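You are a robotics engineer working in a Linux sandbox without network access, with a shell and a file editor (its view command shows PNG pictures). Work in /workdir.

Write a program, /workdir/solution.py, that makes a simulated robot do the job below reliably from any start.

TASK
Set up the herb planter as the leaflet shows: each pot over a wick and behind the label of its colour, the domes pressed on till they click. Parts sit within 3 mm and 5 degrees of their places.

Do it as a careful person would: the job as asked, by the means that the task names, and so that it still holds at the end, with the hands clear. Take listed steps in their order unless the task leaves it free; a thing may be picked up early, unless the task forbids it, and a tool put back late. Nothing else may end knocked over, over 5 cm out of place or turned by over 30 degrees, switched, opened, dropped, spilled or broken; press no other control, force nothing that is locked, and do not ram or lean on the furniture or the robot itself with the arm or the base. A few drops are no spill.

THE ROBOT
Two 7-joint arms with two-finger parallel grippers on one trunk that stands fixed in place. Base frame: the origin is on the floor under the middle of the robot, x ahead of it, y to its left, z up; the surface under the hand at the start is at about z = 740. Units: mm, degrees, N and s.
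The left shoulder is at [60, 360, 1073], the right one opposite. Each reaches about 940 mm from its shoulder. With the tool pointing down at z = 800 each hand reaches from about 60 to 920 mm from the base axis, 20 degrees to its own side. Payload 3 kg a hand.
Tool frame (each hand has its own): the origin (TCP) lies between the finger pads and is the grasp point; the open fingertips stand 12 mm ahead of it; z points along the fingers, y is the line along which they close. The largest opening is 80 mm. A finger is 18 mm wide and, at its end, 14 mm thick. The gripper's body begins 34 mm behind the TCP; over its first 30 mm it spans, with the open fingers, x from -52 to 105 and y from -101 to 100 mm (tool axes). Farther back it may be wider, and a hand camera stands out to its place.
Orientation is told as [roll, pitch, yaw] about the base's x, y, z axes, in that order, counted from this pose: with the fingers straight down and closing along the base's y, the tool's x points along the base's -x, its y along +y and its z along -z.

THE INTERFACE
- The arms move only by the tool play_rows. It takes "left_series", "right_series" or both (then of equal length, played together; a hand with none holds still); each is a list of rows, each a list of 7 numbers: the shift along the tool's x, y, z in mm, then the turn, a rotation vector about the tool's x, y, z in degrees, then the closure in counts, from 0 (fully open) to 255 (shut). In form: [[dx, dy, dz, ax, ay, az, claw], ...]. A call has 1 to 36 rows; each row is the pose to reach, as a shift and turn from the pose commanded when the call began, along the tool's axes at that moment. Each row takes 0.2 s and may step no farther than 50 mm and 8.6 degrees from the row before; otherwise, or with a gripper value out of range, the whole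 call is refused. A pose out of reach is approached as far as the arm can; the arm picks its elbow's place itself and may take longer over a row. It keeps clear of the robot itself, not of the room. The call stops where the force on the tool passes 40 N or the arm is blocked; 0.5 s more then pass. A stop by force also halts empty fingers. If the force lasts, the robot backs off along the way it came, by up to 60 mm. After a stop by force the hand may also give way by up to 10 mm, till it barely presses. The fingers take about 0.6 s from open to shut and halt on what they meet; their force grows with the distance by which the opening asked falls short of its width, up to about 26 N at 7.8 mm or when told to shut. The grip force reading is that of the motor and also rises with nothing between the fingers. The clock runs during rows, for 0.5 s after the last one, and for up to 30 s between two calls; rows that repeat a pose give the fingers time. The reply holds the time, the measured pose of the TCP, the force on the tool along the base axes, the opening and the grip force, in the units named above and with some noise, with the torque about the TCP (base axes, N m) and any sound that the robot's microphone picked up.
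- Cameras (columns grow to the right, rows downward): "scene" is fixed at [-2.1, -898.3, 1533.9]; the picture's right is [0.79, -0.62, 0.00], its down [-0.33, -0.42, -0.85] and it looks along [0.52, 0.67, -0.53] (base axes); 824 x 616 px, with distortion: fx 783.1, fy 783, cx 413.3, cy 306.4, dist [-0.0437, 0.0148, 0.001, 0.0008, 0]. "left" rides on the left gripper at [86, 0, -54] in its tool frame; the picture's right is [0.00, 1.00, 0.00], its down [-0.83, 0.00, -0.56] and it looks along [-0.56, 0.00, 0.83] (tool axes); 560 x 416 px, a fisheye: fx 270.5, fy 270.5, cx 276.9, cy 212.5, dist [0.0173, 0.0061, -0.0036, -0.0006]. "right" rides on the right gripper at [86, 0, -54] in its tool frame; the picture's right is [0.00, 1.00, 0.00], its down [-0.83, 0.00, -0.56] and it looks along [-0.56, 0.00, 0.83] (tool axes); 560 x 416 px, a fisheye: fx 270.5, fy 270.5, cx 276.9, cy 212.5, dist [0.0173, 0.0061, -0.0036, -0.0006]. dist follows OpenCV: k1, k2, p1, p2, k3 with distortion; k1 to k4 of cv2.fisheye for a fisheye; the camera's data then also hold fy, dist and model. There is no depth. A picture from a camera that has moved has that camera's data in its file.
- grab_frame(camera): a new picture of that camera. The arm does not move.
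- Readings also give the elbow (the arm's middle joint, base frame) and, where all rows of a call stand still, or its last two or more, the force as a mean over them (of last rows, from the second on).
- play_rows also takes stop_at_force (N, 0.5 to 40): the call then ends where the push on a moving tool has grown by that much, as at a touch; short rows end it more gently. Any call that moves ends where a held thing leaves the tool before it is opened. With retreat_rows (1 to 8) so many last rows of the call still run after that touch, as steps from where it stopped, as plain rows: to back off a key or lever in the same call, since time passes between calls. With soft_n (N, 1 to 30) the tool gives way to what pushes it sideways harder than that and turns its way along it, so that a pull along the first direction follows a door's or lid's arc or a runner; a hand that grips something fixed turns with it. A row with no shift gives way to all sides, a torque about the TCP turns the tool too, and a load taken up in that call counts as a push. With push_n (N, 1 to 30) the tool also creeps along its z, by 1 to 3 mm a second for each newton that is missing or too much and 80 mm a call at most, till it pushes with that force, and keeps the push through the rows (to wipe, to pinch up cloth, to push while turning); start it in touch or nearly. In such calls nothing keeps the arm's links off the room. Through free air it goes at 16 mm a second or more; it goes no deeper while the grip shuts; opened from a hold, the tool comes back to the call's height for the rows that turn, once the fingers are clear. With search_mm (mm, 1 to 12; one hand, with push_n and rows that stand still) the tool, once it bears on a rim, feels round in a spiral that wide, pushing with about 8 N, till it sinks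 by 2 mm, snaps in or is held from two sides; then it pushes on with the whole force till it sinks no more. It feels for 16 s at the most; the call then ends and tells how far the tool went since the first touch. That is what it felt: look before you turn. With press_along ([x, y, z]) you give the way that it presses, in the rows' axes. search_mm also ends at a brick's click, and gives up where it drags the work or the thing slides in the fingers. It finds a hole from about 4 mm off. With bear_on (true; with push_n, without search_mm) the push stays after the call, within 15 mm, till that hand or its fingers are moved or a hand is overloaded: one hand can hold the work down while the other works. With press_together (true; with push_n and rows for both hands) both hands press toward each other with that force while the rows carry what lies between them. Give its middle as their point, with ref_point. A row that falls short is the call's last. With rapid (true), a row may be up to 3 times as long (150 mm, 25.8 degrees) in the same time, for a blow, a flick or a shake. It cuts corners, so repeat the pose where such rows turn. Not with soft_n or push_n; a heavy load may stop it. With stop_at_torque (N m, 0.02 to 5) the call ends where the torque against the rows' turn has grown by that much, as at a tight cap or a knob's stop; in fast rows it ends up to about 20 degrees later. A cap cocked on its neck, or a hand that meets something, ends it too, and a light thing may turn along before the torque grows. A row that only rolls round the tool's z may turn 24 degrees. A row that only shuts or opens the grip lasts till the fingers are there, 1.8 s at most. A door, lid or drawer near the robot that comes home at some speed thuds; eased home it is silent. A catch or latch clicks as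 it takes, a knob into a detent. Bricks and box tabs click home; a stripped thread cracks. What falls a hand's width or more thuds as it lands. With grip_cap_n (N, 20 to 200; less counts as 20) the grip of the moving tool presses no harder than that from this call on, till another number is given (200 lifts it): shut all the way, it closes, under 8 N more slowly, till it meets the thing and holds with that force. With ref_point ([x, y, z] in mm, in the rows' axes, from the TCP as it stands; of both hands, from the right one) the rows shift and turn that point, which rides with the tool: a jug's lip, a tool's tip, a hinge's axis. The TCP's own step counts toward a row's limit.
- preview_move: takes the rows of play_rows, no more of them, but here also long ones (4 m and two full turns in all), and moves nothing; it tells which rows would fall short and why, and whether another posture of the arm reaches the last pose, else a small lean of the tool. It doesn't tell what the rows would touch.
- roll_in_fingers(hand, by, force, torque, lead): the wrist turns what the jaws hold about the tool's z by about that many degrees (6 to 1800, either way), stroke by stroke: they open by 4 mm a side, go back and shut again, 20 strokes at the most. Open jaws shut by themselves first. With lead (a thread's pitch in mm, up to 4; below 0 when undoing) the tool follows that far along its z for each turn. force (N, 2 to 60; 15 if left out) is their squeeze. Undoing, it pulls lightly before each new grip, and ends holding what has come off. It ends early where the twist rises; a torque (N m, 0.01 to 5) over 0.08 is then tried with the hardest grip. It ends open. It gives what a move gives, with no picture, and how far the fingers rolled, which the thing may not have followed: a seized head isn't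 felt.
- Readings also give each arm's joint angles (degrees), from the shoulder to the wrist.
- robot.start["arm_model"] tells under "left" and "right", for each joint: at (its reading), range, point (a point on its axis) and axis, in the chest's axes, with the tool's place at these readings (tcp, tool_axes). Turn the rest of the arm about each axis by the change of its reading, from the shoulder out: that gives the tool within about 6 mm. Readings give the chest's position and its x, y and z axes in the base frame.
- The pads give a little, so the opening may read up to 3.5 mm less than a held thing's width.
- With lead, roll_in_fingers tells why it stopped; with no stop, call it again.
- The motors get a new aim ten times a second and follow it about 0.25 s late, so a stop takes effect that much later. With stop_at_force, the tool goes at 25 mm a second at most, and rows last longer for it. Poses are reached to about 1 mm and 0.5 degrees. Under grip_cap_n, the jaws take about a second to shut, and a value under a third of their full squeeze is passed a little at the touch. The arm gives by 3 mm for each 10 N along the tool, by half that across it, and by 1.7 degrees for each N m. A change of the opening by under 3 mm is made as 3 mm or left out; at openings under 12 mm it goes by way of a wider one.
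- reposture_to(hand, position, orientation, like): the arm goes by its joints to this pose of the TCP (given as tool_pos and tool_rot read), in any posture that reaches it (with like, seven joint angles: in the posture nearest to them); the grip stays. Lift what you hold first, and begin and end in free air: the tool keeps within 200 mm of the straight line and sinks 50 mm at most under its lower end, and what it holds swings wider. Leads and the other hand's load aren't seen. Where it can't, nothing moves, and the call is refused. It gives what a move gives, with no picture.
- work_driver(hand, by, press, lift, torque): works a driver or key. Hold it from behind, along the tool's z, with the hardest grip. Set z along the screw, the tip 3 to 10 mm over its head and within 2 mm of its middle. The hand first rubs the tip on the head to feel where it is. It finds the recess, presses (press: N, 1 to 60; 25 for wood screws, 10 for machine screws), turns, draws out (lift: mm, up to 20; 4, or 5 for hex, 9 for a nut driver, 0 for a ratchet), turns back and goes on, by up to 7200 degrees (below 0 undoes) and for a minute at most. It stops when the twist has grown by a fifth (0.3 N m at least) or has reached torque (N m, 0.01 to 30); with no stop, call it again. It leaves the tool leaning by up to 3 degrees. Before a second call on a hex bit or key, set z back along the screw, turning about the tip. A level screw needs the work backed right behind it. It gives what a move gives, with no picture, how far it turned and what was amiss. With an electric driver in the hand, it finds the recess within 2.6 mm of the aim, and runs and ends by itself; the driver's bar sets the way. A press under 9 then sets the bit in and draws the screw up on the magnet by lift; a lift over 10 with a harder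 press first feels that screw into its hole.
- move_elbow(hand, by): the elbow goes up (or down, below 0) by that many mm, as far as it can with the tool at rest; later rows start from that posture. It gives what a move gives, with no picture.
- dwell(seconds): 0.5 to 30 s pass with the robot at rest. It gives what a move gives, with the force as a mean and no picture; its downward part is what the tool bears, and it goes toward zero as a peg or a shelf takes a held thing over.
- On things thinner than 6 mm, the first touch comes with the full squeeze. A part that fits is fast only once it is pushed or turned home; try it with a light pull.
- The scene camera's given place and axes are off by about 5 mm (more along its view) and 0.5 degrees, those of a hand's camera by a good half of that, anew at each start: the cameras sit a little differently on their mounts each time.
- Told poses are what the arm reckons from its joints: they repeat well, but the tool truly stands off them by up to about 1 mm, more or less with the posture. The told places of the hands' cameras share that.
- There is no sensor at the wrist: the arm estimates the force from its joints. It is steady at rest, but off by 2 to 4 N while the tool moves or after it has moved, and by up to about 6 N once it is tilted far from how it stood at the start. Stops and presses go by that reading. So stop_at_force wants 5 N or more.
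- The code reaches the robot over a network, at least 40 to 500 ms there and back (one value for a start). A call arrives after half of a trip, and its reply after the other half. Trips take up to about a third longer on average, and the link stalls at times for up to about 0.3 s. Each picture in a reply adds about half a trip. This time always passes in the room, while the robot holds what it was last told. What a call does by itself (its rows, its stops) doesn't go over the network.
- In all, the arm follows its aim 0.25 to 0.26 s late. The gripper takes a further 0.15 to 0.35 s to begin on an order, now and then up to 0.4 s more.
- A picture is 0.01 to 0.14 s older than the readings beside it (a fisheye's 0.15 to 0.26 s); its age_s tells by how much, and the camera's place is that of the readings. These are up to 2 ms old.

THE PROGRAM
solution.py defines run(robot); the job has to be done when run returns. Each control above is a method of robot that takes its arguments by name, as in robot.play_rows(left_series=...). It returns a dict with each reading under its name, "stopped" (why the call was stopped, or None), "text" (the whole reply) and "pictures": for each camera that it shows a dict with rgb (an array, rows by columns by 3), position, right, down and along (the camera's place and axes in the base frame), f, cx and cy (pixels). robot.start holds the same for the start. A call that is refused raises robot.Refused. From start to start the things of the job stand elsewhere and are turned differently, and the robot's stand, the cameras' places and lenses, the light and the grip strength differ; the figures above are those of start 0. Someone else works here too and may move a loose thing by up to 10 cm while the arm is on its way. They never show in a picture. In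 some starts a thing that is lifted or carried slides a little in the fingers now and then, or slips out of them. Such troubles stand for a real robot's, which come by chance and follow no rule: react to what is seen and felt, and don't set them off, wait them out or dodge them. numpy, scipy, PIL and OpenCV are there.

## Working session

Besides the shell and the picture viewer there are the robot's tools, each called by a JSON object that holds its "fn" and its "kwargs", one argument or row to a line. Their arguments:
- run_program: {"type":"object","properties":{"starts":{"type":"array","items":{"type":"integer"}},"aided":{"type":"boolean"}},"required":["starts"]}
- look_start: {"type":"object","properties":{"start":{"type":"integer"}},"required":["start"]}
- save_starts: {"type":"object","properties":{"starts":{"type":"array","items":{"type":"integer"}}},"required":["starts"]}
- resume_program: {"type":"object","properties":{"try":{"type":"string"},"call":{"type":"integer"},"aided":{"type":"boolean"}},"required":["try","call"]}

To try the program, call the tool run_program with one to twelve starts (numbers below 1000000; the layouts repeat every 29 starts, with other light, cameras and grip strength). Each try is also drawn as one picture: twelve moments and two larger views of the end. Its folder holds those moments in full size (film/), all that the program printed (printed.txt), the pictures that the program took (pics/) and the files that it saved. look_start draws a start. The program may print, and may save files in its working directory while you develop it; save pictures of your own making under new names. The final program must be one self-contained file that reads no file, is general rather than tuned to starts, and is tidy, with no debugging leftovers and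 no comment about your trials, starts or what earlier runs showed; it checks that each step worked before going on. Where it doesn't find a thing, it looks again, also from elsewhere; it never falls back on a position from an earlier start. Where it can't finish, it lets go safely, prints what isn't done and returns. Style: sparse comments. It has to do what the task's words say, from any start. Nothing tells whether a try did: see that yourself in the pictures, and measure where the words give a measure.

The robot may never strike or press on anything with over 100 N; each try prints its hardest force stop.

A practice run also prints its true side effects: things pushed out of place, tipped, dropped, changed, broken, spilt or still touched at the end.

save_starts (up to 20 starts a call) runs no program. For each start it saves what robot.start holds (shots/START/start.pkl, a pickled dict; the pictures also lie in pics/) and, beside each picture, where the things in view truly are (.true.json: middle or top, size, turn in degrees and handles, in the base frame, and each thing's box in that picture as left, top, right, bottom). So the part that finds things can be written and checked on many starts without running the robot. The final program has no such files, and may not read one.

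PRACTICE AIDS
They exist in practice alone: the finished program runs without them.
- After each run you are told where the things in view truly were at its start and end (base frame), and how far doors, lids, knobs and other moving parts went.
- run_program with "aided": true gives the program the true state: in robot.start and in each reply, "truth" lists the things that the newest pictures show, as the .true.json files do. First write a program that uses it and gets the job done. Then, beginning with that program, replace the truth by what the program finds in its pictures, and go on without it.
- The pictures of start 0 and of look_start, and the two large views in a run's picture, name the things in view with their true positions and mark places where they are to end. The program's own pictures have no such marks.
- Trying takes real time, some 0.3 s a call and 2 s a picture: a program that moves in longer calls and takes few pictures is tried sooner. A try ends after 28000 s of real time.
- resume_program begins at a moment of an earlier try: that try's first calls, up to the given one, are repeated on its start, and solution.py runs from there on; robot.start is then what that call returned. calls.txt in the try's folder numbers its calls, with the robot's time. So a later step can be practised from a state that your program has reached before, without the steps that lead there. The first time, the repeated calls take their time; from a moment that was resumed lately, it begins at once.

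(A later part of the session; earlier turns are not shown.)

```bash
cd /workdir; cat dev/src/40_plan.py dev/src/50_job.py
```

```text
# ---------------------------------------------------------------- choosing a hand and a grip

RELEASE = 9


@dataclass
class Plan:
    cost: float
    arm: Arm
    grip: Grip
    hand: np.ndarray  # in the part's frame
    goal: np.ndarray


def gaps(points, things, table, horizon):
    """Least distance from each set of points to each thing and to the table."""
    found = [thing.distance(points, horizon).min(-1) for thing in things]
    return np.stack(found + [np.minimum(points[..., 2].min(-1) - table, horizon)], -1)


def crowding(hands, skin, things, table):
    points = np.einsum("kij,nj->kni", hands[:, :3, :3], skin) + hands[:, None, :3, 3]
    room = gaps(points, things, table, 14)
    return np.where(room.min(-1) < 1, np.inf, (((14 - room) / 6) ** 2).sum(-1))


def strain(arm, hand):
    stretch = max(arm.stretch(hand), arm.stretch(raised(hand, 100)))
    twist = arm.twist(hand)
    if stretch > arm.REACH or abs(twist + 45 * arm.side) > 150:
        return np.inf
    lean = angle(hand[:3, 2], UP)
    across = max(0, -arm.side * hand[1, 3] - 80)
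    return (max(0, stretch - 660) / 25) ** 2 + (twist / 90) ** 2 + (lean / 25) ** 2 + (across / 80) ** 2


def plans(arms, part, start, goal, things, table):
    """Ways to take the part from start to goal with one grip, the best first."""
    shape, found = part.shape, []
    turns = np.array([pose(yaw=yaw) for yaw in range(0, 360, 10 if shape.spins else 180)])
    for grip in shape.grips:
        skins = hand_skin(grip.opening), hand_skin(grip.width + RELEASE)
        height = carry(start, np.array(grip.point))[2] - carry(start, shape.skin)[:, 2].min()
        for lean in range(-135, 136, 5):
            # A part that lies flat is taken with the very corner of the fingertips.
            across, _, upward = pose(lean=lean)[0, :3]
            rise = max(0, 12 * abs(upward) + 9 * abs(across) + 2 - height)
            holds = pose(*grip.point) @ turns @ pose(np.sign(upward) * rise, lean=lean)
            ends = []
            for at in (start, goal):
                hands = at @ holds
                cost = np.full((len(arms), len(turns)), np.inf)
                for k in np.flatnonzero((np.abs(hands[:, 2, 1]) < 0.12) & (hands[:, 2, 2] > 0.57)):
                    cost[:, k] = [strain(arm, hands[k]) for arm in arms]
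                ends.append((at, hands, cost))
            if np.isinf(sum(cost.min(1) for _, _, cost in ends)).all():
                continue
            for (at, hands, cost), skin in zip(ends, skins):
                able = np.isfinite(cost).any(0)
                cost[:, able] += crowding(hands[able], skin, things + [part.at(at)], table)
            for arm, picks, puts in zip(arms, ends[0][2], ends[1][2]):
                pick_twist, put_twist = ([arm.twist(hand) for hand in hands] for _, hands, _ in ends)
                total = picks[:, None] + puts + np.abs(np.subtract.outer(pick_twist, put_twist)) / 120
                if not shape.spins:
                    total[~np.eye(len(turns), dtype=bool)] = np.inf
                i, j = np.unravel_index(total.argmin(), total.shape)
                if np.isfinite(total[i, j]):
                    found.append(Plan(total[i, j], arm, grip, holds[i], goal @ holds[j] @ inv(holds[i])))
    return sorted(found, key=lambda plan: plan.cost)


# ---------------------------------------------------------------- the job

def levelled(part):
    """The part's pose without the slight tilt of its seat or of a measurement."""
    return pose(*coords(part.pose)[:4]) if part.upright else part.pose


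def hover_height(hand):
    """How far above its aim the hand must be for its camera to look down on it."""
    return 50 + 1.3 * max(0, coords(hand)[4])


class Job(Scene):

    # ------------------------------------------------------------ getting about

    def route(self, arm, goal):
        """Up, across and down, as low as is safe."""
        points, pace = hand_skin(arm.opening)[::2], 45
        if arm.load:
            points, pace = np.vstack([points, carry(arm.hold, arm.load.shape.skin[::2])]), 30
        things, start = self.others(arm.load), arm.aim
        far = norm((goal - start)[:2, 3]) > 40
        for height in np.arange(min(start[2, 3], goal[2, 3], self.level + 280), self.level + 290, 12):
            first, last = (raised(m, max(0, height - m[2, 3])) for m in (start, goal))
            swept = np.array([carry(m, points) for m in [first] + arm.between(first, last, 15, 5)])
            if gaps(swept, things, self.level + 75 * far, 25).min() > 20 * far + 2:
                break
        up = arm.between(start, first, pace) + [first] if first[2, 3] > start[2, 3] else []
        down = [last] + arm.between(last, goal, pace * 0.7) if last[2, 3] > goal[2, 3] else []
        return up + arm.between(first, last, pace) + down + [goal]

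    def travel(self, arm, goal):
        for other in self.arms:
            if other is not arm:
                self.park(other)
        if not arm.play(self.route(arm, goal)):
            raise Trouble(f"the {arm.name} hand did not get there ({arm.stopped or 'it fell short'})")

    def park(self, arm):
        spot = pose(*arm.shoulder[:2] + [430, 210 * arm.side], self.level + 270, 25 * arm.side)
        if norm((spot - arm.aim)[:3, 3]) > 30:
            arm.play(self.route(arm, spot))

    def look_from(self, arm, x, y, height=250, twist=0, lean=0):
        """Takes a picture from that place over the board, or from as near to it as the arm reaches."""
        point = carry(self.board.pose, np.array([x, y, height]))
        while arm.stretch(station := pose(*point, arm.bearing(pose(*point)) + twist, lean)) > arm.REACH - 15:
            point[:2] += 0.02 * (arm.shoulder - point)[:2]
        self.travel(arm, station)
        return self.look(arm)

    # ------------------------------------------------------------ finding things

    def find_trough(self, views):
        more = (self.look_from(arm, x, 120 * arm.side, 300) for x in (-80, 60) for arm in self.arms)
        if not any(self.spot_trough(view) for view in chain(views, more)):
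            raise Trouble("the trough is not to be seen")

    def find_board(self):
        """The trough marks the board's place; the leaflet is taken to stand close behind until it is seen."""
        self.board.pose = pose(650, 0, TABLE + BOARD_HEIGHT)
        self.find_trough(View(self.robot.start["pictures"][arm.name], arm) for arm in self.arms[::-1])
        self.board.pose = self.trough.pose
        self.leaflet.pose = self.board.pose @ pose(105, 0, -BOARD_HEIGHT, lean=-27)

    def orient(self, arm):
        """Calibrates the arm's camera and, with it, finds the deck and the leaflet."""
        arm.lens = np.eye(4)
        views = [self.look_from(arm, -70, 60 * arm.side)]
        self.find_trough(views)
        self.balance(views[0])
        self.spot(views[0], self.deck)
        for x, y, height, twist, lean in ((-60, 90, 170, -45, 15), (-60, 20, 150, 80, -10), (-40, 0, 120, 25, -8)):
            views.append(self.look_from(arm, x, y * arm.side, height, twist * arm.side, lean))
        if not self.calibrate(arm, views):
            raise Trouble(f"the pictures of the {arm.name} camera do not agree")
        if norm((self.trough.pose - self.board.pose)[:3, 3]) < 15:
            self.board.pose = self.trough.pose
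        self.spot_leaflet(views[0])

    def find(self):
        """Looks for the parts whose places are not known, from one place after another."""
        places = [(x, side * y) for x, y in ((-80, 280), (30, 300), (-170, 200), (-60, 30), (-60, 460)) for side in (-1, 1)]
        if self.last_seen is not None:
            places.insert(0, carry(inv(self.board.pose), self.last_seen)[:2] - [60, 0])
        views = []
        for count, (x, y) in enumerate(places):
            if not self.lost:
                return
            views.append(self.look_from(self.arms[int(y < 0)], x, y))
            for part in self.lost:
                self.spot(views[-1], part)
            # A standing part can pass for another that lies, so lying ones are sought last.
            while views and (len(self.lost) == 1 or count >= 3):
                view = views.pop()
                for part in self.lost:
                    self.spot(view, part, lying=True)

    def watch(self, view, part):
        """Makes sure that the part and the loose things in sight are where they were."""
        for thing in [part] + [other for other in self.loose(part) if view.shows(other, self.others(other))]:
            before = thing.middle
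            if self.confirm(view, thing):
                if norm(thing.middle - before) > 10:
                    raise Trouble(f"the {thing} has moved")
            elif self.spot(view, thing):
                raise Trouble(f"the {thing} has moved")
            elif thing is part:
                self.lose(part)
                raise Trouble(f"the {part} is not where it was")

    # ------------------------------------------------------------ handling

    def pick(self, part, plan):
        arm = plan.arm
        arm.opening, arm.width = plan.grip.opening, plan.grip.width
        hand = levelled(part) @ plan.hand
        self.travel(arm, raised(hand, hover_height(hand)))
        self.watch(self.look(arm), part)
        if not part.seat:
            arm.go(raised(levelled(part) @ plan.hand, 26), pace=15)
            self.watch(self.look(arm), part)
        hand = levelled(part) @ plan.hand
        arm.go(raised(hand, 20), pace=12)
        arm.go(raised(hand, 0 if part.upright else -2.5), pace=5, touch=9)
        if arm.pose[2, 3] > hand[2, 3] + 3:
            raise Trouble(f"the hand met something on its way to the {part}")
        arm.set_opening(0)
        if abs(arm.gap - arm.width) > 3:
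            raise Trouble(f"the fingers closed to {arm.gap} mm on the {part}")
        miss = step_of(inv(hand) @ arm.pose)
        arm.load, arm.hold = part, inv(plan.hand @ nudge(miss * [1, 0, 1, 0, 1, 0]))
        arm.slipped = arm.clicked = False
        self.pressed.discard(part.seat)
        part.place(part.pose)
        arm.play([raised(hand, z) for z in (1.5, 4, 8, 14, 22, 32, 44, 56, 64, 66, 66)])
        self.inspect_load(arm, measured=False)

    def inspect_load(self, arm, measured=True):
        if not arm.holds:
            raise Trouble(f"the {arm.load} slipped out of the fingers")
        view = self.look(arm)
        self.check_hold(view, measured)
        return view

    def put(self, arm, seat, offset):
        part, depth = arm.load, seat.depth

        def hand(height):
            return raised(seat.pose @ offset @ inv(arm.hold), height)

        hover = depth + hover_height(hand(0)) - 15
        self.travel(arm, hand(hover))
        self.sight_seat(self.inspect_load(arm), seat)
        self.visited.add(seat)
        heading = pose(yaw=coords(hand(0))[3])
        for forward, sideways in ((0, 0), (0, 0), (1.5, 0), (-1.5, 0), (0, 1.5), (0, -1.5), (3, 0), (-3, 0)):
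            shift = pose(*carry(heading, np.array([forward, sideways, 0])))
            arm.go(hand(depth + 17), pace=10)
            self.sight_seat(self.inspect_load(arm), seat)
            arm.go(shift @ hand(depth + 6), pace=6)
            if self.press(arm, shift @ hand(0), seat):
                part.place(seat.pose @ offset, seat if depth else None)
                return self.let_go(arm)
        raise Trouble(f"the {part} does not go home")

    def press(self, arm, home, seat):
        """Pushes the load down, harder each time; tells whether it is home then."""
        clicks = seat.base.kind == "pot"
        # A loaded arm gives outward, which would shove the work.
        way = carry(pose(yaw=arm.bearing(home)), np.array([-0.08 * clicks, 0, -1]))
        for force in (14, 30, 38) if clicks else (8, 14, 22):
            arm.go(pose(*way * (force - 2) / 1.5) @ home, pace=3, touch=force)
            short = arm.pose[2, 3] - home[2, 3]
            seated = arm.clicked if clicks else short < (2 if seat.depth else 5)
            if seated or not arm.holds or short > seat.depth - 2.5:
                break
        arm.go(raised(home, short), touch=40)
        return seated and arm.holds

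    def let_go(self, arm):
        arm.load = None
        arm.set_opening(min(80, arm.gap + RELEASE))
        arm.go(raised(arm.aim, hover_height(arm.aim)), pace=12)

    def recover(self, arm, origin, offset):
        """Frees the hand after a mishap: what it still holds goes back to where it was, or at least down."""
        if arm.holds:
            with suppress(Trouble):
                self.put(arm, origin, offset)
        if arm.holds:
            arm.go(raised(arm.aim, self.level - arm.aim[2, 3]), pace=5, touch=8)
        if arm.load:
            arm.load.pose = arm.pose @ arm.hold
            self.lose(arm.load)
            arm.load = None
        if arm.opening == 0:
            arm.set_opening(min(80, max(arm.gap, arm.width) + RELEASE))
        arm.go(raised(arm.aim, max(0, self.level + 130 - arm.aim[2, 3])), pace=12)

    def move(self, part, plan, seat):
        arm, offset = plan.arm, inv(seat.pose) @ plan.goal
        origin = part.seat or Seat(part.kind, self.board, inv(self.board.pose) @ levelled(part))
        back = inv(origin.pose) @ levelled(part)
        if part is self.deck:
            self.travel(arm, raised(plan.goal @ plan.hand, 90))
            self.sight_seat(self.look(arm), seat)
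        try:
            self.pick(part, plan)
            self.put(arm, seat, offset)
        except Trouble:
            self.recover(arm, origin, back)
            raise

    # ------------------------------------------------------------ deciding what to do

    def plans(self, part, start, goal, without=None):
        return plans(self.arms, part, start, goal, self.others(part, without), self.level - BOARD_HEIGHT)

    def stopovers(self, part):
        """Free places to put a part for a while."""
        yield from (seat for seat in self.holders if seat.kind == part.kind and not self.occupant(seat))
        rests = [np.eye(4)] if part.kind in ("deck", "pot", "dome") else []
        if not part.upright:
            lying = resting(part.shape, part.shape.lying)
            rests += [pose(yaw=yaw) @ pose(*-part.at(lying).middle[:2]) @ lying for yaw in range(0, 360, 45)]
        for y in (0, -80, 80, -200, 200, -300, 300):
            for x, rest in product((-150, -100), rests):
                spot = Seat(part.kind, self.board, pose(x, y) @ rest)
                skin = carry(raised(spot.pose, 13), part.shape.skin)
                if gaps(skin, self.others(part), -np.inf, 12).min() >= 12:
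                    yield spot
        if part.kind in ("wick", "label"):
            yield from (seat for seat in self.seats if seat.kind == part.kind and not self.occupant(seat))

    def moves(self, parts, seat):
        """The next move towards filling the seat: straight there, else a neighbour aside, else by a stopover."""
        direct = [(part, plan, seat) for part in parts for plan in self.plans(part, levelled(part), seat.pose)[:1]]
        yield from sorted(direct, key=lambda move: move[1].cost)
        for part, other in product(parts, self.loose(*parts)):
            if norm(other.middle - part.middle) < 200 and self.plans(part, levelled(part), seat.pose, other):
                for stop in self.stopovers(other):
                    if norm(stop.pose[:3, 3] - other.middle) > 50:
                        yield from ((other, plan, stop) for plan in self.plans(other, levelled(other), stop.pose)[:1])
        for part in parts:
            for stop in self.stopovers(part):
                if self.plans(part, stop.pose, seat.pose):
                    yield from ((part, plan, stop) for plan in self.plans(part, levelled(part), stop.pose)[:1])

    def done(self, seat):
        return seat in self.pressed and self.occupant(seat) is not None

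    def fill(self, seat):
        for _ in range(5):
            self.find()
            if self.done(seat):
                return
            parts = [part for part in self.others() if seat.takes(part) and not self.done(part.seat)]
            parts = [part for part in parts if part.seat is seat] or parts
            part, plan, target = next(self.moves(parts, seat), (None, None, None))
            if not part:
                for part in parts:
                    self.lose(part)
                raise Trouble(f"no {seat.kind} can be brought to its place")
            self.move(part, plan, target)
            if target is seat:
                self.pressed.add(seat)
            if not self.confirm(self.look(plan.arm), part):
                self.lose(part)
        raise Trouble(f"the {seat} is not in its place")

    def review(self):
        """Checks that the parts on top are all still in their seats."""
        views = [self.look_from(arm, -90, 40 * arm.side, 200) for arm in self.arms]
        for part in self.parts:
            if part.kind in ("dome", "label", "float") and not any(self.confirm(view, part) for view in views):
                self.lose(part)

    def insist(self, step, *arguments):
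        for _ in range(5):
            try:
                return step(*arguments)
            except Trouble as trouble:
                print(f"Trying again: {trouble}")
        return step(*arguments)

    def run(self):
        try:
            self.insist(self.find_board)
            for arm in self.arms:
                self.insist(self.orient, arm)
            for _ in range(2):
                for seat in self.seats:
                    self.insist(self.fill, seat)
                self.insist(self.review)
                if not self.lost:
                    break
        except Trouble as trouble:
            print(f"Giving up: {trouble}")
        for arm in self.arms:
            with suppress(Trouble):
                self.park(arm)
        left = [str(seat) for seat in self.seats if not self.done(seat)]
        print("Not done: " + ", ".join(left) if left else "The planter is set up.")


def run(robot):
    Job(robot).run()
```

```bash
cd /workdir; ls runs; cat dev/log.py; cat dev/drop.py; cat dev/tr.sh; cat dev/ev.py; cat dev/edit.py; cat dev/tplan.py
```

```text
003_start5
004_start5
005_start3
005_start5
006_start5
007_start0
007_start10
007_start11
007_start2
007_start21
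007_start25
007_start6
007_start9
008_start0
009_start34
009_start39
011_start6
012_start122
012_start31
012_start53
012_start63
013_start30
013_start32
013_start36
013_start37
014_start40
014_start41
014_start43
014_start44
import pickle,time,sys,traceback
np.set_printoptions(precision=1,suppress=True,linewidth=220)
DBG={'views':[],'n':0,'t':0,'truth':None,'trace':[],'low':[]}
def tr(*a): DBG['trace'].append('%3d %5.0f '%(DBG['n'],DBG['t'])+' '.join(str(x) for x in a))
class Spy:
    def __init__(s,r): s.r=r; s.start=r.start; s.Refused=r.Refused; DBG['truth']=r.start.get('truth')
    def __getattr__(s,n):
        def f(**k):
            x=getattr(s.r,n)(**k); DBG['n']+=1; DBG['t']=x.get('t',DBG['t']); DBG['last']=x
            if n=='grab_frame': DBG['truth']=x.get('truth')
            return x
        return f
_play=Arm.play
def play(self,path,touch=None):
    ok=_play(self,path,touch); c=sys._getframe(1); c=c.f_back if c.f_code.co_name in('go','set_opening') else c; x=DBG['last']
    tr('   ',self.name[0],c.f_code.co_name,len(path),coords(path[-1]),'miss',(self.pose-path[-1])[:3,3],'gap',self.gap,'F',np.array(x[self.name+'_ft_force']),'q',np.int32(x[self.name+'_joint angles']),'OK' if ok else 'STOP '+self.stopped[:60],x.get('heard') or '')
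    return ok
Arm.play=play
_look=Scene.look
def look(self,arm):
    v=_look(self,arm); f=sys._getframe(1); tag=f.f_code.co_name+'<'+f.f_back.f_code.co_name
    A=self.holders+self.seats
    st=[(t.kind,t.colour,None if t.pose is None else t.pose.copy(),None if t.seat is None else A.index(t.seat) if t.seat in A else -1) for t in [self.board,self.trough,self.leaflet]+self.parts]
    p=dict(v.picture); p['rgb']=cv2.imencode('.png',p['rgb'])[1]
    part=f.f_locals.get('part'); seat=f.f_back.f_locals.get('seat')
    DBG['views'].append(dict(tag=tag,n=DBG['n'],arm=arm.name,pic=p,pose=arm.pose,gap=arm.gap,truth=DBG['truth'],state=st,lens=arm.lens,balance=arm.balance,load=self.parts.index(arm.load) if arm.load else None,hold=arm.hold,part=self.parts.index(part) if part in self.parts else None,seat=A.index(seat) if seat in A else None,fits=[]))
    tr('LOOK',len(DBG['views'])-1,tag,arm.name)
    return v
Scene.look=look
def terr(thing):
    if not DBG['truth']: return None
    c=[t for t in map(truth_thing,DBG['truth']) if t and t.kind==thing.kind and t.colour==thing.colour]
    return min((thing.middle-t.middle for t in c),key=norm) if c else None
def wrap(name,who):
    f=getattr(Scene,name)
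    def g(self,*a,**k):
        t=who(self,*a); b=t.pose; DBG['sc']=[]; r=f(self,*a,**k); sc=DBG['sc']; DBG['sc']=[]
        if t.pose is None: tr('      ',name,t,r,'max %.2f'%max(sc,default=0)); return r
        s=max(sc,default=0) if 'spot' in name or name=='check_hold' or name=='confirm' and not t.seat else (sc or [0])[-1]; e=terr(t)
        tr('      ',name,t,r,'%.2f'%s,'moved',None if b is None else (t.pose-b)[:3,3],'at',coords(t.pose),'err',e,t.seat or '')
        if DBG['views']: DBG['views'][-1]['fits'].append((name,t.kind,t.colour,bool(t.seat),r,s,b,t.pose,e))
        return r
    setattr(Scene,name,g)
_adj=adjust
def adjust(*a,**k):
    s=_adj(*a,**k); DBG.setdefault('sc',[]).append(s); return s
for n,w in (('confirm',lambda s,v,t:t),('spot',lambda s,v,t:t),('spot_trough',lambda s,v:s.trough),('spot_leaflet',lambda s,v:s.leaflet),('calibrate',lambda s,a,v:s.trough),('check_hold',lambda s,v,m:v.arm.load),('sight_seat',lambda s,v,t:t.base)): wrap(n,w)
_pick=Job.pick
def pick(self,part,plan):
    tr('PICK',part,plan.arm.name,'cost %.1f'%plan.cost,coords(part.pose),'grip',coords(plan.hand)); return _pick(self,part,plan)
Job.pick=pick
_press=Job.press
def press(self,arm,home,seat):
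    r=_press(self,arm,home,seat); tr('PRESS',arm.load,seat,r,'short %.1f'%(arm.pose[2,3]-home[2,3]))
    if not r: _print('[%d] press failed'%DBG['n'],arm.load,'short %.1f'%(arm.pose[2,3]-home[2,3]))
    return r
Job.press=press
_print=print
def print(*a): tr('PRINT',*a); _print('[%d]'%DBG['n'],*a)
def run(robot):
    t0=time.process_time()
    try: Job(Spy(robot)).run()
    except Exception: _print(traceback.format_exc()[-900:])
    finally:
        _print('calls',DBG['n'],'views',len(DBG['views']),'t',DBG['t'],'cpu %.0f'%(time.process_time()-t0))
        pickle.dump(DBG['views'],open('views.pkl','wb')); open('trace.txt','w').write('\n'.join(DBG['trace']))
MODE='@MODE@'
def drop_run(self):
    rng=np.random.default_rng(int(abs(self.robot.start['left_tool_pos'][0])*10))
    self.insist(self.find_board)
    for arm in self.arms: self.insist(self.orient,arm)
    self.find(); gone=[]
    def drop(seat):
        parts=[p for p in self.others() if seat.takes(p) and not self.done(p.seat)]
        part,plan,target=next(self.moves(parts,seat),(None,None,None))
        if not part: return
        arm=plan.arm; start=part.middle
        try: self.pick(part,plan)
        except Trouble as t: print('pick',t); self.recover(arm,None,None); return
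        goal=raised(plan.goal@inv(arm.hold),target.depth+35); path=self.route(arm,goal)
        k=int(rng.uniform(0.1,0.85)*len(path)); rows=arm.rows(path[:k+3]); key=arm.name+'_series'
        for r in rows[key][max(k-1,0):]: r[6]=max(0,round((80-arm.width-14)*255/80))
        arm.read(self.robot.play_rows(**rows)); arm.aim=arm.pose; arm.opening=arm.gap
        part.pose=arm.pose@arm.hold; arm.load=None; self.lose(part); self.parts_gone=gone.append(part)
        arm.go(raised(arm.aim,max(0,self.level+160-arm.aim[2,3])))
        x,y=carry(inv(self.board.pose),self.last_seen)[:2]; a=self.arms[int(y<0)]
        for dx,h,tw in ((-60,250,0),(-40,170,40*a.side)):
            self.look_from(a,x+dx,y,h,tw); DBG['views'][-1].update(tag='dropped',part=self.parts.index(part),last_seen=self.last_seen)
        c=[t for t in DBG['truth'] if part.kind in t['name'] and truth_thing(t).colour==part.colour]
        T=self.board.pose[:3,3]
        print('DROP',part,'%d/%d'%(k,len(path)),'from',(start-T).round(),'at',(self.last_seen-T).round(),'->',[((np.array(t['centre'])-T).round().tolist(),t['yaw'],t['tilt']) for t in c if not any(p.pose is not None and norm(p.middle-t['centre'])<8 for p in self.parts if p.kind==part.kind)])
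        return part
    Scene.lost=property(lambda s:[p for p in s.parts if p.pose is None and p not in gone])
    for seat in self.seats:
        try:
            if MODE=='A':
                if seat.kind in('wick','pot'): drop(seat)
                elif seat.kind=='deck': self.insist(self.fill,seat)
            else:
                if seat.kind in('deck','pot'): self.insist(self.fill,seat)
                elif seat.kind!='wick': drop(seat)
        except Trouble as t: print('trouble',t)
Job.run=drop_run
#!/bin/bash
# tr.sh run from to : compact trace by call number
awk -v a=$2 -v b=$3 '$1>=a && $1<=b' /workdir/runs/$1/trace.txt | sed -E 's/ q \[[^]]*\]//; s/ +/ /g; s/\[ /[/g; s/stopped in row [0-9]+ \([a-z]+ hand\): //' | cut -c1-170
import sys,json,pickle,time,glob; sys.path.insert(0,'/workdir/dev')
from core import *
exec(open('/workdir/dev/truth.py').read()); exec(open('/workdir/dev/draw.py').read())
np.set_printoptions(precision=1,suppress=True,linewidth=220)
class R: pass
_r=R(); _r.start=pickle.load(open('/workdir/shots/0/start.pkl','rb'))
RUNS=sorted(glob.glob('/workdir/runs/00[67]*/views.pkl'))
def views(run): return pickle.load(open(run if run.endswith('pkl') else f'/workdir/runs/{run}/views.pkl','rb'))
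def mk(v,S=None,state=True):
    S=S or Job(_r); arm=S.arms[v['arm']=='right']
    arm.pose,arm.gap=v['pose'],v['gap']; arm.aim=arm.pose
    if state:
        arm.lens,arm.balance=v['lens'],v['balance']; arm.hold=v['hold']; arm.load=None if v['load'] is None else S.parts[v['load']]
        for t,(k,c,p,s) in zip([S.board,S.trough,S.leaflet]+S.parts,v['state']):
            t.place(p)
        for t,(k,c,p,s) in zip([S.board,S.trough,S.leaflet]+S.parts,v['state']):
            if s not in(None,-1) and p is not None: t.place(p,(S.holders+S.seats)[s])
    p=dict(v['pic']); p['rgb']=cv2.imdecode(p['rgb'],1)
    return S,View(p,arm)
def TT(v,kind,colour=None): return [t for t in map(truth_thing,v['truth']) if t and t.kind==kind and colour in(None,t.colour)]
def near(v,p):
    c=TT(v,p.kind,p.colour); return min(c,key=lambda t:norm(t.middle-p.middle)) if c else None
def sheet(ims,cols,name):
    while len(ims)%cols: ims=ims+[ims[0]*0]
    cv2.imwrite(name,np.vstack([np.hstack(ims[i:i+cols]) for i in range(0,len(ims),cols)]))
def crop(view,im,pt,k,w=330,h=330):
    u=np.int32((view.project(np.array(pt,float))+.5)*k); x=np.clip(u[0]-w//2,0,im.shape[1]-w); y=np.clip(u[1]-h//2,0,im.shape[0]-h); return im[y:y+h,x:x+w].copy()
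def txt(im,s): cv2.putText(im,s,(3,14),0,.45,(0,0,0),3); cv2.putText(im,s,(3,14),0,.45,(255,255,255),1); return im
def sub(f,a,b,n=1):
    f='/workdir/dev/src/'+{'m':'10_model','v':'20_vision','a':'30_arm','s':'35_scene','p':'40_plan','j':'50_job'}[f]+'.py'
    s=open(f).read(); assert s.count(a)==n,(f,a,s.count(a))
    open(f,'w').write(s.replace(a,b))
from ev import *
import sys
def truth_of(n):
    tr=json.load(open(glob.glob(f'/workdir/shots/{n}/pics/*scene*.true.json')[0])); tr=tr if isinstance(tr,list) else tr[[k for k in tr if isinstance(tr[k],list)][0]]
    return [t for t in map(truth_thing,tr) if t]
def setup(n):
    r=R(); r.start=pickle.load(open(f'/workdir/shots/{n}/start.pkl','rb')); S=Job(r); TS=truth_of(n)
    T=[t for t in TS if t.kind=='trough'][0].pose.copy(); T[2,3]=751; S.board.pose=T; S.trough.pose=T; S.leaflet.pose=T@pose(110,0,-11,lean=-27)
    for p in S.parts:
        c=[t for t in TS if t.kind==p.kind and t.colour==p.colour]
        if not c: print(n,'missing',p); continue
        t=c[0]; TS.remove(t); m=t.pose
        if t.upright and p.kind not in('wick','label'): m=pose(*m[:2,3],751-11*(t.middle[2]-t.shape.hull.middle[2]<746),coords(m)[3])
        seat=next((s for s in S.holders if s.kind==p.kind and norm(s.pose[:2,3]-m[:2,3])<4),None)
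        p.place(seat.pose if seat else m,seat)
    return S
def simulate(S,n,seats=None):
    out=[]; worst=0; t0=time.time()
    for seat in seats or S.seats:
        for _ in range(5):
            if S.done(seat): break
            parts=[p for p in S.others() if seat.takes(p) and not S.done(p.seat)]
            parts=[p for p in parts if p.seat is seat] or parts
            part,plan,target=next(S.moves(parts,seat),(None,None,None))
            if not part: out.append(f'NO PLAN {seat}'); break
            part.place(plan.goal,target if target.depth else None); worst=max(worst,plan.cost)
            if target is seat: S.pressed.add(seat)
            else: out.append(f'{part} via {coords(target.offset)[:5].round().tolist()} {plan.arm.name[0]} c{plan.cost:.0f}')
            if plan.cost>12: out.append(f'{part} {plan.arm.name[0]} cost {plan.cost:.0f} lean {coords(plan.hand)[4]:.0f}')
    print(n,'%.0fs'%(time.time()-t0),'worst %.0f'%worst,'; '.join(out),flush=True)
if __name__=='__main__':
    for n in map(int,sys.argv[1:]) if sys.argv[1:] else range(29): simulate(setup(n),n)
```

```bash
cd /workdir; ls runs/014_start44 runs/014_start44/film; cat runs/014_start44/printed.txt | head -50; grep -n "deck" runs/014_start44/trace.txt | head -60 | cut -c1-220
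```

```text
runs/014_start44:
calls.txt
film
film.png
pics
printed.txt
solution.py
trace.txt
views.pkl

runs/014_start44/film:
00_0s.png
01_84s.png
02_140s.png
03_275s.png
04_525s.png
05_718s.png
06_987s.png
07_1216s.png
08_1667s.png
09_2271s.png
10_2520s.png
11_2864s.png
[42] press failed deck short 5.6
[47] press failed deck short 6.9
[52] press failed deck short 7.2
[57] press failed deck short 7.3
[62] press failed deck short 6.4
[67] press failed deck short 7.3
[72] press failed deck short 7.3
[77] press failed deck short 7.5
[87] Trying again: the deck does not go home
[105] press failed deck short 6.1
[110] press failed deck short 6.8
[115] press failed deck short 7.6
[120] press failed deck short 7.0
[125] press failed deck short 7.5
[130] press failed deck short 7.4
[135] press failed deck short 7.5
[140] press failed deck short 7.6
[150] Trying again: the deck does not go home
[155] Trying again: the deck has moved
[173] press failed deck short 6.6
[178] press failed deck short 6.6
[183] press failed deck short 7.6
[188] press failed deck short 7.4
[193] press failed deck short 7.2
[198] press failed deck short 7.2
[203] press failed deck short 7.7
[208] press failed deck short 7.8
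[218] Trying again: the deck does not go home
[236] press failed deck short 6.7
[241] press failed deck short 7.2
[246] press failed deck short 7.1
[251] press failed deck short 7.2
[256] press failed deck short 6.8
[261] press failed deck short 7.2
[266] press failed deck short 7.1
[271] press failed deck short 7.0
[281] Trying again: the deck does not go home
[299] press failed deck short 6.1
[304] press failed deck short 7.4
[309] press failed deck short 7.5
[314] press failed deck short 7.3
[319] press failed deck short 7.6
[324] press failed deck short 7.3
[329] press failed deck short 7.4
[334] press failed deck short 7.2
[344] trouble the deck does not go home
[363] press failed yellow pot short 27.5
[370] press failed yellow pot short 27.6
[377] press failed yellow pot short 27.6
[384] press failed yellow pot short 27.4
6:  3     6        spot deck True 0.95 moved None at [587.    4.  747.3  -0.3   0.2  -0.3] err [-3.1 -1.  -3.8] 
19: 12    29        spot deck True 0.86 moved [-1.2 -3.2 -0.1] at [588.2   1.2 751.5  -0.1  -1.   -0.7] err [-1.7 -3.7  0.4] 
53: 26    62 PICK deck right cost 8.4 [589.5   4.7 751.3  -0.   -0.3   0. ] grip [ 15.  -17.5  18.    0.   -0.    0. ]
56: 28    64        confirm deck True 0.84 moved [-0.4 -0.2 -0. ] at [589.2   4.5 751.2   0.   -0.3   0.1] err [-0.8 -0.5  0.1] 
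60: 30    66        confirm deck True 0.87 moved [0.3 0.1 0.1] at [589.5   4.5 751.3  -0.   -0.    0. ] err [-0.5 -0.5  0.2] 
66: 35    75        check_hold deck None 0.80 moved [ 0.  -0.4  0.4] at [589.5   3.9 817.5  -0.    0.    0. ] err [-0.5 -0.1  0.4] 
69: 37    78        check_hold deck None 0.93 moved [ 0.3 -0.2 -0.6] at [739.  -71.6 846.3  -0.    0.    0.1] err [ 0.  -0.6  0.2] 
73: 39    80        check_hold deck None 0.84 moved [-0.  0.  0.] at [739.1 -71.7 827.3  -0.    0.   -0. ] err [ 0.1 -0.7 -0.1] 
78: 42    85 PRESS deck deck False short 5.6
81: 44    86        check_hold deck None 0.93 moved [-0.2  0.   0. ] at [739.3 -71.4 827.9  -0.   -0.2  -1.4] err [-0.7 -0.2  0.2] 
86: 47    91 PRESS deck deck False short 6.9
89: 49    93        check_hold deck None 0.91 moved [ 0.1 -0.2 -0.1] at [739.  -71.8 828.2  -0.1  -0.2  -0.2] err [-0.9  0.2  0.1] 
94: 52    98 PRESS deck deck False short 7.2
97: 54    99        check_hold deck None 0.91 moved [0.1 0.1 0.5] at [738.1 -71.5 827.7  -0.   -0.1   0.2] err [-0.8 -0.6  0.3] 
102: 57   104 PRESS deck deck False short 7.3
105: 59   105        check_hold deck None 0.78 moved [-0. -0. -0.] at [738.8 -72.2 827.4  -0.1  -0.1   0.2] err [-0.2 -0.2  0.3] 
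110: 62   110 PRESS deck deck False short 6.4
113: 64   111        check_hold deck None 0.93 moved [-0.2 -0.1 -0.3] at [738.8 -72.6 827.2  -0.2  -0.1  -0.8] err [-0.2 -0.5  0.1] 
118: 67   116 PRESS deck deck False short 7.3
121: 69   117        check_hold deck None 0.91 moved [-0.2 -0.5  0. ] at [738.  -72.4 827.3   0.3  -0.5  -0.1] err [-0.9 -0.4  0.2] 
126: 72   122 PRESS deck deck False short 7.3
129: 74   123        check_hold deck None 0.83 moved [0. 0. 0.] at [739.5 -71.3 827.4  -0.2  -0.3   0.1] err [-0.5 -0.4  0. ] 
134: 77   128 PRESS deck deck False short 7.5
137: 79   132        check_hold deck None 0.71 moved [0. 0. 0.] at [588.4   4.2 787.4  -0.1  -0.1   0.4] err [-0.6 -0.9 -0.3] 
141: 81   134        check_hold deck None 0.79 moved [ 0.  0. -0.] at [588.4   4.  768.7   0.3  -0.1   0.1] err [-0.6 -1.   0.6] 
146: 84   138 PRESS deck deck True short -0.1
150: 87   144 PRINT Trying again: the deck does not go home
154: 89   146 PICK deck right cost 8.4 [589.5   4.7 751.3  -0.   -0.    0. ] grip [ 15.  -17.5  18.    0.   -0.    0. ]
157: 91   149        confirm deck True 0.87 moved [ 0.1 -0.2  0.1] at [589.6   4.5 751.4  -0.2   0.    0.1] err [-0.4 -0.5  0.3] 
161: 93   151        confirm deck True 0.86 moved [ 0.2  0.3 -0.1] at [589.8   4.8 751.3  -0.3  -0.1   0. ] err [-0.2 -0.2  0.2] 
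167: 98   159        check_hold deck None 0.81 moved [-0.3 -0.4  0.1] at [589.5   4.1 817.7  -0.3   0.    0. ] err [-0.5  0.1  0.2] 
170:100   163        check_hold deck None 0.90 moved [-0.  0. -0.] at [739.1 -70.7 845.7  -0.3   0.    0. ] err [-0.9 -0.7 -0.1] 
174:102   165        check_hold deck None 0.82 moved [-0. -0.  0.] at [739.3 -70.1 828.4  -0.3   0.    0. ] err [-0.7 -0.1 -0.1] 
179:105   170 PRESS deck deck False short 6.1
182:107   171        check_hold deck None 0.91 moved [ 0.1 -0.3  0. ] at [738.8 -71.3 827.7   0.2  -0.2  -0.9] err [-0.2 -0.2  0.2] 
187:110   176 PRESS deck deck False short 6.8
190:112   178        check_hold deck None 0.91 moved [-0.2 -0.5 -0.1] at [738.1 -71.3 828.9  -0.4  -0.2  -1.2] err [-0.8 -0.2  0.2] 
195:115   182 PRESS deck deck False short 7.6
198:117   184        check_hold deck None 0.85 moved [0. 0. 0.] at [738.9 -70.2 828.1   0.2  -0.2   0.6] err [-1.1 -0.3  0.4] 
203:120   188 PRESS deck deck False short 7.0
206:122   190        check_hold deck None 0.93 moved [ 0.1  0.  -0. ] at [739.2 -71.6 828.4  -0.   -0.2  -0.5] err [-0.7 -0.5 -0. ] 
211:125   195 PRESS deck deck False short 7.5
214:127   196        check_hold deck None 0.89 moved [ 0. -0.  0.] at [738.5 -69.8 828.2  -0.1  -0.2   0.5] err [-0.5  0.2  0.1] 
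219:130   200 PRESS deck deck False short 7.4
222:132   202        check_hold deck None 0.80 moved [ 0. -0.  0.] at [738.5 -70.2 828.   -0.1  -0.3   0.4] err [-0.5 -0.2 -0.1] 
227:135   207 PRESS deck deck False short 7.5
230:137   208        check_hold deck None 0.93 moved [-0.1  0.2  0.4] at [738.8 -70.  828.3  -0.2  -0.8   0.4] err [-0.1 -0.1  0.6] 
235:140   213 PRESS deck deck False short 7.6
238:142   217        check_hold deck None 0.76 moved [-0. -0. -0.] at [588.4   3.7 786.8   0.3  -0.2   0.2] err [-0.6 -0.3  0. ] 
242:144   218        check_hold deck None 0.76 moved [ 0. -0.  0.] at [588.9   5.  768.1  -0.2   0.2  -0.1] err [-0.2  0.   0.3] 
247:147   223 PRESS deck deck True short 0.2
251:150   229 PRINT Trying again: the deck does not go home
255:152   231 PICK deck right cost 8.4 [589.5   4.7 751.3  -0.   -0.    0. ] grip [ 15.  -17.5  18.    0.   -0.    0. ]
258:154   234        confirm deck False 0.17 moved [0. 0. 0.] at [589.5   4.7 751.3  -0.   -0.    0. ] err [-27.5 -34.3   0.2] 
259:154   234        spot deck True 0.89 moved [26.6 34.1  0.1] at [616.1  38.8 751.3  -0.3   0.1   0.1] err [-0.9 -0.2  0.2] 
261:155   238 PRINT Trying again: the deck has moved
265:157   240 PICK deck right cost 10.0 [616.1  38.8 751.3  -0.3   0.1   0.1] grip [ 15.  -17.5  18.    0.    5.    0. ]
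268:159   243        confirm deck True 0.85 moved [-0.1  0.2 -0.1] at [616.   39.  751.2  -0.3  -0.    0.1] err [-1.  -0.   0.1] 
272:161   245        confirm deck True 0.90 moved [ 0.2 -0.4  0.2] at [616.2  38.6 751.4  -0.3   0.1  -0.1] err [-0.8 -0.4  0.3] 
278:166   253        check_hold deck None 0.80 moved [-0.5 -0.4  0.1] at [615.7  38.1 817.   -0.4  -0.1   0. ] err [-0.3  0.1  0.6] 
```

```bash
cd /workdir; dev/tr.sh 014_start44 0 58
```

```text
 0 0 spot_trough trough True 0.54 moved None at [734.7 0.3 747. 0.2 0. 0. ] err [-5.3 -4.7 -4. ] 
 1 4 r park 10 [490. -569.9 1017. -25. -0. 0. ] miss [0.2 -0.1 0. ] gap 80.0 F [-0.3 0.2 -1.1] OK 
 2 6 l travel 6 [664.5 60. 997. -26.4 -0. 0. ] miss [-0. -0.1 0.1] gap 80.0 F [0.2 0.4 -2.1] OK 
 3 6 LOOK 0 look_from<orient left
 3 6 spot_trough trough True 0.70 moved [2.4 3.4 0.3] at [737.1 3.7 747.3 -0.3 -0. -0. ] err [-2.9 -1.3 -3.7] 
 3 6 spot deck True 0.95 moved None at [587. 4. 747.3 -0.3 0.2 -0.3] err [-3.1 -1. -3.8] 
 4 11 l travel 8 [674.4 90.1 917. -68.7 15. 0. ] miss [0.3 0. -0.4] gap 80.0 F [1.2 0.3 -0.6] OK 
 5 11 LOOK 1 look_from<orient left
 6 16 l travel 19 [674.7 20.1 897. 51. -10. 0. ] miss [-0.4 -0.4 -0.3] gap 80.0 F [0.2 -0.5 -2.5] OK 
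 7 16 LOOK 2 look_from<orient left
 8 19 l travel 9 [694.7 0.1 867. -4.6 -8. 0. ] miss [0.8 0.3 -0.1] gap 80.0 F [0.7 -0.4 -0.4] OK 
 9 19 LOOK 3 look_from<orient left
 9 19 calibrate trough True 0.61 moved [2.3 1. 3.7] at [739.4 4.6 751. 0.1 0. 0. ] err [-0.6 -0.4 0. ] 
 9 19 spot_leaflet leaflet True 0.65 moved [52.1 2.5 4. ] at [891.8 3.1 740. -1.4 -27.9 0. ] err None 
 10 25 l park 15 [490. 570.1 1021. 25. -0. 0. ] miss [-1.7 -0.4 1.6] gap 80.0 F [1.9 0.4 -2.2] OK 
 11 29 r travel 14 [669.5 -55.5 1001. 26.5 -0. 0. ] miss [-0.3 -0.5 1.1] gap 80.0 F [-0.7 0.1 -0.3] OK 
 12 29 LOOK 4 look_from<orient right
 12 29 spot_trough trough True 0.47 moved [-1. -78.1 -2.4] at [738.4 -73.5 748.6 0.1 -0. -0. ] err [-1.6 -78.5 -2.4] 
 12 29 spot deck True 0.86 moved [-1.2 -3.2 -0.1] at [588.2 1.2 751.5 -0.1 -1. -0.7] err [-1.7 -3.7 0.4] 
 13 35 r travel 8 [679.5 -85.5 921. 68.9 15. 0. ] miss [-0.2 0.4 -0.6] gap 80.0 F [1.1 2.7 -0.1] OK 
 14 35 LOOK 5 look_from<orient right
 15 40 r travel 19 [679.4 -15.5 901. -50.9 -10. 0. ] miss [-0.2 0.9 0.4] gap 80.0 F [-0.2 -0.5 2.6] OK 
 16 40 LOOK 6 look_from<orient right
 17 42 r travel 9 [699.4 4.5 871. 4.7 -8. 0. ] miss [0.2 0.4 0. ] gap 80.0 F [0.3 0.2 1.2] OK 
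 18 42 LOOK 7 look_from<orient right
 18 42 calibrate trough True 0.45 moved [0.9 2.9 2.4] at [739.3 -70.6 751. -0.1 0. 0. ] err [-0.7 -75.6 -0. ] 
 18 42 spot_leaflet leaflet True 0.62 moved [0.1 3.4 -0. ] at [891.9 6.6 740. -1.7 -26.8 0. ] err None 
 19 47 r travel 8 [659.9 -275.6 1000.9 8. -0. 0. ] miss [-0.8 -0.7 -0.8] gap 80.0 F [-0.7 -0.8 0.1] OK 
 20 47 LOOK 8 look_from<find right
 20 47 spot wick True 0.80 moved None at [772.4 269.2 751. 0.1 -0. 0.1] err [-2.6 -2.8 0.2] wick
 20 47 spot wick True 0.82 moved None at [772.5 330.9 751. 0.1 -0.1 0.1] err [-2.5 -3.1 0.2] wick
 20 47 spot wick True 0.62 moved None at [774.4 210.2 751. 0.1 -0. 0.2] err [-0.6 0.2 0.2] wick
 20 47 spot orange pot False max 0.21
 20 47 spot blue pot False max 0.18
 20 47 spot yellow pot False max 0.23
 20 47 spot dome True 0.86 moved None at [679.3 -215.4 751. -0. 0. 0. ] err [-0.7 -0.4 0.2] 
 20 47 spot dome True 0.76 moved None at [594.3 -318. 751. -0. 0.1 0.1] err [-0.8 -0. 0.2] 
 20 47 spot dome True 0.72 moved None at [579.4 -215.4 751. 0. 0. -0. ] err [-0.6 -0.4 0.2] 
 20 47 spot orange label True 0.60 moved None at [770.8 -267.6 753.9 0.1 0. 0. ] err [-4.2 -0.6 -0.1] label
 20 47 spot blue label True 0.90 moved None at [774. -339.6 753.9 0.1 0. 0. ] err [-1. -0.6 -0.1] label
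 20 47 spot yellow label True 0.76 moved None at [770.8 -196.6 754. -0.2 0. 0. ] err [-4.2 -1.6 -0. ] label
 20 47 spot float True 0.69 moved None at [793. -401.9 740. -0. 0.1 0.1] err [-1.1 0. 0. ] 
 21 52 r park 9 [490. -569.9 1021. -25. -0. 0. ] miss [-1.4 0.5 -0.8] gap 80.0 F [1.2 1.8 0.8] OK 
 22 55 l travel 9 [658.9 284.4 1001. -7.2 -0. 0. ] miss [0.9 0.3 -0.1] gap 80.0 F [2. -1.3 -1.8] OK 
 23 55 LOOK 9 look_from<find left
 23 55 spot orange pot True 0.89 moved None at [629.2 324.5 751. 0. -0. -0. ] err [-0.8 -0.5 0. ] 
 23 55 spot blue pot True 0.87 moved None at [699.5 234.4 751. -0. -0.1 -0. ] err [-0.4 -0.6 0. ] 
 23 55 spot yellow pot True 0.92 moved None at [579.5 229.1 751. 0. 0. -0. ] err [-0.5 -0.8 0. ] 
 24 58 l park 9 [490. 570.1 1021. 25. -0. 0. ] miss [-0.5 -0.3 1.1] gap 80.0 F [0.3 -1.3 -3.4] OK 
 25 62 r travel 14 [754.3 -88.1 912.1 -0.1 0. 0. ] miss [0.1 1.1 0.1] gap 80.0 F [0.5 -0.7 -1.2] OK 
 26 62 LOOK 10 move<fill right
 26 62 sight_seat trough None 0.44 moved [-0.1 -0.8 -0. ] at [739.2 -71.4 751. -0.1 0. 0. ] err [-0.8 -76.4 -0. ] 
 26 62 PICK deck right cost 8.4 [589.5 4.7 751.3 -0. -0.3 0. ] grip [15. -17.5 18. 0. -0. 0. ]
 27 64 r travel 8 [604.5 -12.8 819.3 -0. -0. 0. ] miss [-0.3 -0.3 0.5] gap 33.6 F [-1.5 1.3 -0.7] OK 
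 28 64 LOOK 11 pick<pick right
 28 64 confirm deck True 0.84 moved [-0.4 -0.2 -0. ] at [589.2 4.5 751.2 0. -0.3 0.1] err [-0.8 -0.5 0.1] 
 28 64 confirm dome True 0.71 moved [-0.3 0.4 0. ] at [679.1 -215. 751. -0. 0.1 0. ] err [-1. 0. 0.2] 
 29 66 r pick 3 [604.2 -13. 795.2 0. -0. 0. ] miss [0.2 -0.1 0.3] gap 33.6 F [-0.8 0.6 -0.8] OK 
 30 66 LOOK 12 pick<pick right
 30 66 confirm deck True 0.87 moved [0.3 0.1 0.1] at [589.5 4.5 751.3 -0. -0. 0. ] err [-0.5 -0.5 0.2] 
 31 68 r pick 2 [604.5 -13. 789.3 -0. -0. 0. ] miss [0.3 -0. -0.3] gap 33.6 F [-0.9 0.1 -0.2] OK 
 32 70 r pick 5 [604.5 -13. 769.3 -0. -0. 0. ] miss [0.2 -0.1 0.1] gap 33.6 F [-0.6 -0.7 0.5] OK 
 33 72 r pick 3 [604.5 -13. 769.3 -0. -0. 0. ] miss [0.1 -0.1 0.1] gap 21.7 F [-0.6 -1. 0.5] OK 
 34 75 r pick 11 [604.5 -13. 835.3 -0. -0. 0. ] miss [0.2 -0.1 -0.1] gap 21.7 F [-1.6 0.3 -2. ] OK 
 35 75 LOOK 13 inspect_load<pick right
 35 75 check_hold deck None 0.80 moved [0. -0.4 0.4] at [589.5 3.9 817.5 -0. 0. 0. ] err [-0.5 -0.1 0.4] 
 36 78 r travel 12 [754.4 -88.4 863.7 0.1 -0. -0. ] miss [-0.5 0. 0.9] gap 21.7 F [-1.4 1.3 -0.3] OK 
 37 78 LOOK 14 inspect_load<put right
 37 78 check_hold deck None 0.93 moved [0.3 -0.2 -0.6] at [739. -71.6 846.3 -0. 0. 0.1] err [0. -0.6 0.2] 
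 37 78 sight_seat trough None 0.00 moved [0. 0. 0.] at [739.2 -71.4 751. -0.1 0. 0. ] err [-0.8 -76.4 -0. ] 
 38 80 r put 3 [754.1 -88.2 846.4 0.1 -0. 0. ] miss [-0.1 -0.3 -0.7] gap 21.7 F [-1.1 1.9 0.3] OK 
 39 80 LOOK 15 inspect_load<put right
 39 80 check_hold deck None 0.84 moved [-0. 0. 0.] at [739.1 -71.7 827.3 -0. 0. -0. ] err [0.1 -0.7 -0.1] 
 39 80 sight_seat trough None 0.00 moved [0. 0. 0.] at [739.2 -71.4 751. -0.1 0. 0. ] err [-0.8 -76.4 -0. ] 
 40 82 r put 3 [754.1 -88.2 835.3 0.1 -0. 0. ] miss [0.1 -0.3 -0.3] gap 21.7 F [-0.4 2.7 -0.8] OK 
 41 84 r press 7 [754.1 -88.2 818.4 0.1 -0. 0. ] miss [0.9 1.6 9.3] gap 21.8 F [1.3 2.5 -1.3] STOP the force on the tool changed 
 42 85 r press 2 [754.1 -88.2 827.7 0.1 -0. 0. ] miss [0.4 -1. 0.3] gap 21.8 F [0.8 2.4 2.2] OK 
 42 85 PRESS deck deck False short 5.6
 43 86 r put 3 [754.1 -88.2 846.3 0.1 -0. 0. ] miss [0.3 -0. -0.1] gap 21.8 F [-0.8 1. -3.6] OK 
 44 86 LOOK 16 inspect_load<put right
 44 86 check_hold deck None 0.93 moved [-0.2 0. 0. ] at [739.3 -71.4 827.9 -0. -0.2 -1.4] err [-0.7 -0.2 0.2] 
 44 86 sight_seat trough None 0.00 moved [0. 0. 0.] at [739.2 -71.4 751. -0.1 0. 0. ] err [-0.8 -76.4 -0. ] 
 45 88 r put 3 [754.3 -88.6 834.9 0.1 0.1 1.4] miss [-0.1 -0.1 0.4] gap 21.8 F [-1.9 0.9 -1. ] OK 
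 46 90 r press 7 [754.3 -88.6 818. 0.1 0.1 1.4] miss [0.4 0.1 10.4] gap 21.8 F [-1.3 1.6 0.6] STOP the force on the tool changed 
 47 91 r press 2 [754.3 -88.6 828.4 0.1 0.1 1.4] miss [0. -0.4 0.5] gap 21.8 F [-0.1 2.4 0.5] OK 
 47 91 PRESS deck deck False short 6.9
 48 93 r put 3 [754.3 -88.6 845.9 0.1 0.1 1.4] miss [-0.3 -0.4 0.2] gap 21.8 F [0.6 0.1 -2.7] OK 
 49 93 LOOK 17 inspect_load<put right
 49 93 check_hold deck None 0.91 moved [0.1 -0.2 -0.1] at [739. -71.8 828.2 -0.1 -0.2 -0.2] err [-0.9 0.2 0.1] 
 49 93 sight_seat trough None 0.00 moved [0. 0. 0.] at [739.2 -71.4 751. -0.1 0. 0. ] err [-0.8 -76.4 -0. ] 
 50 94 r put 3 [755.6 -88.6 834.9 0.1 0.2 1.9] miss [0.4 -0.2 -0. ] gap 21.8 F [0. 0.8 1.2] OK 
 51 96 r press 7 [755.6 -88.6 818. 0.1 0.2 1.9] miss [0.4 0.1 10.9] gap 21.8 F [-1.5 1.5 0.4] STOP the force on the tool changed 
 52 98 r press 2 [755.6 -88.6 828.9 0.1 0.2 1.9] miss [-0. -0.2 0.3] gap 21.8 F [-1.1 1.3 1. ] OK 
 52 98 PRESS deck deck False short 7.2
 53 99 r put 3 [754.1 -88.6 845.9 0.1 0.2 1.9] miss [-1.1 -0.3 -0.8] gap 21.8 F [0.6 2.1 -0.5] OK 
 54 99 LOOK 18 inspect_load<put right
 54 99 check_hold deck None 0.91 moved [0.1 0.1 0.5] at [738.1 -71.5 827.7 -0. -0.1 0.2] err [-0.8 -0.6 0.3] 
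 54 99 sight_seat trough None 0.00 moved [0. 0. 0.] at [739.2 -71.4 751. -0.1 0. 0. ] err [-0.8 -76.4 -0. ] 
 55 101 r put 3 [752.5 -88.7 834.5 0.1 0.3 1.9] miss [0.1 0.3 -0.4] gap 21.8 F [0.9 -0.1 0.1] OK 
 56 102 r press 7 [752.5 -88.7 817.6 0.1 0.3 1.9] miss [0.1 0.4 11.5] gap 21.8 F [-0.7 -0.6 0.6] STOP the force on the tool changed 
 57 104 r press 2 [752.5 -88.7 829.1 0.1 0.3 1.9] miss [-0.4 -0.7 -0.2] gap 21.8 F [-1.2 0. 0.5] OK 
 57 104 PRESS deck deck False short 7.3
 58 105 r put 3 [754. -88.7 845.5 0.1 0.3 1.9] miss [-0.4 -0.9 -0.7] gap 21.8 F [0.1 -0.9 -2.3] OK 
```

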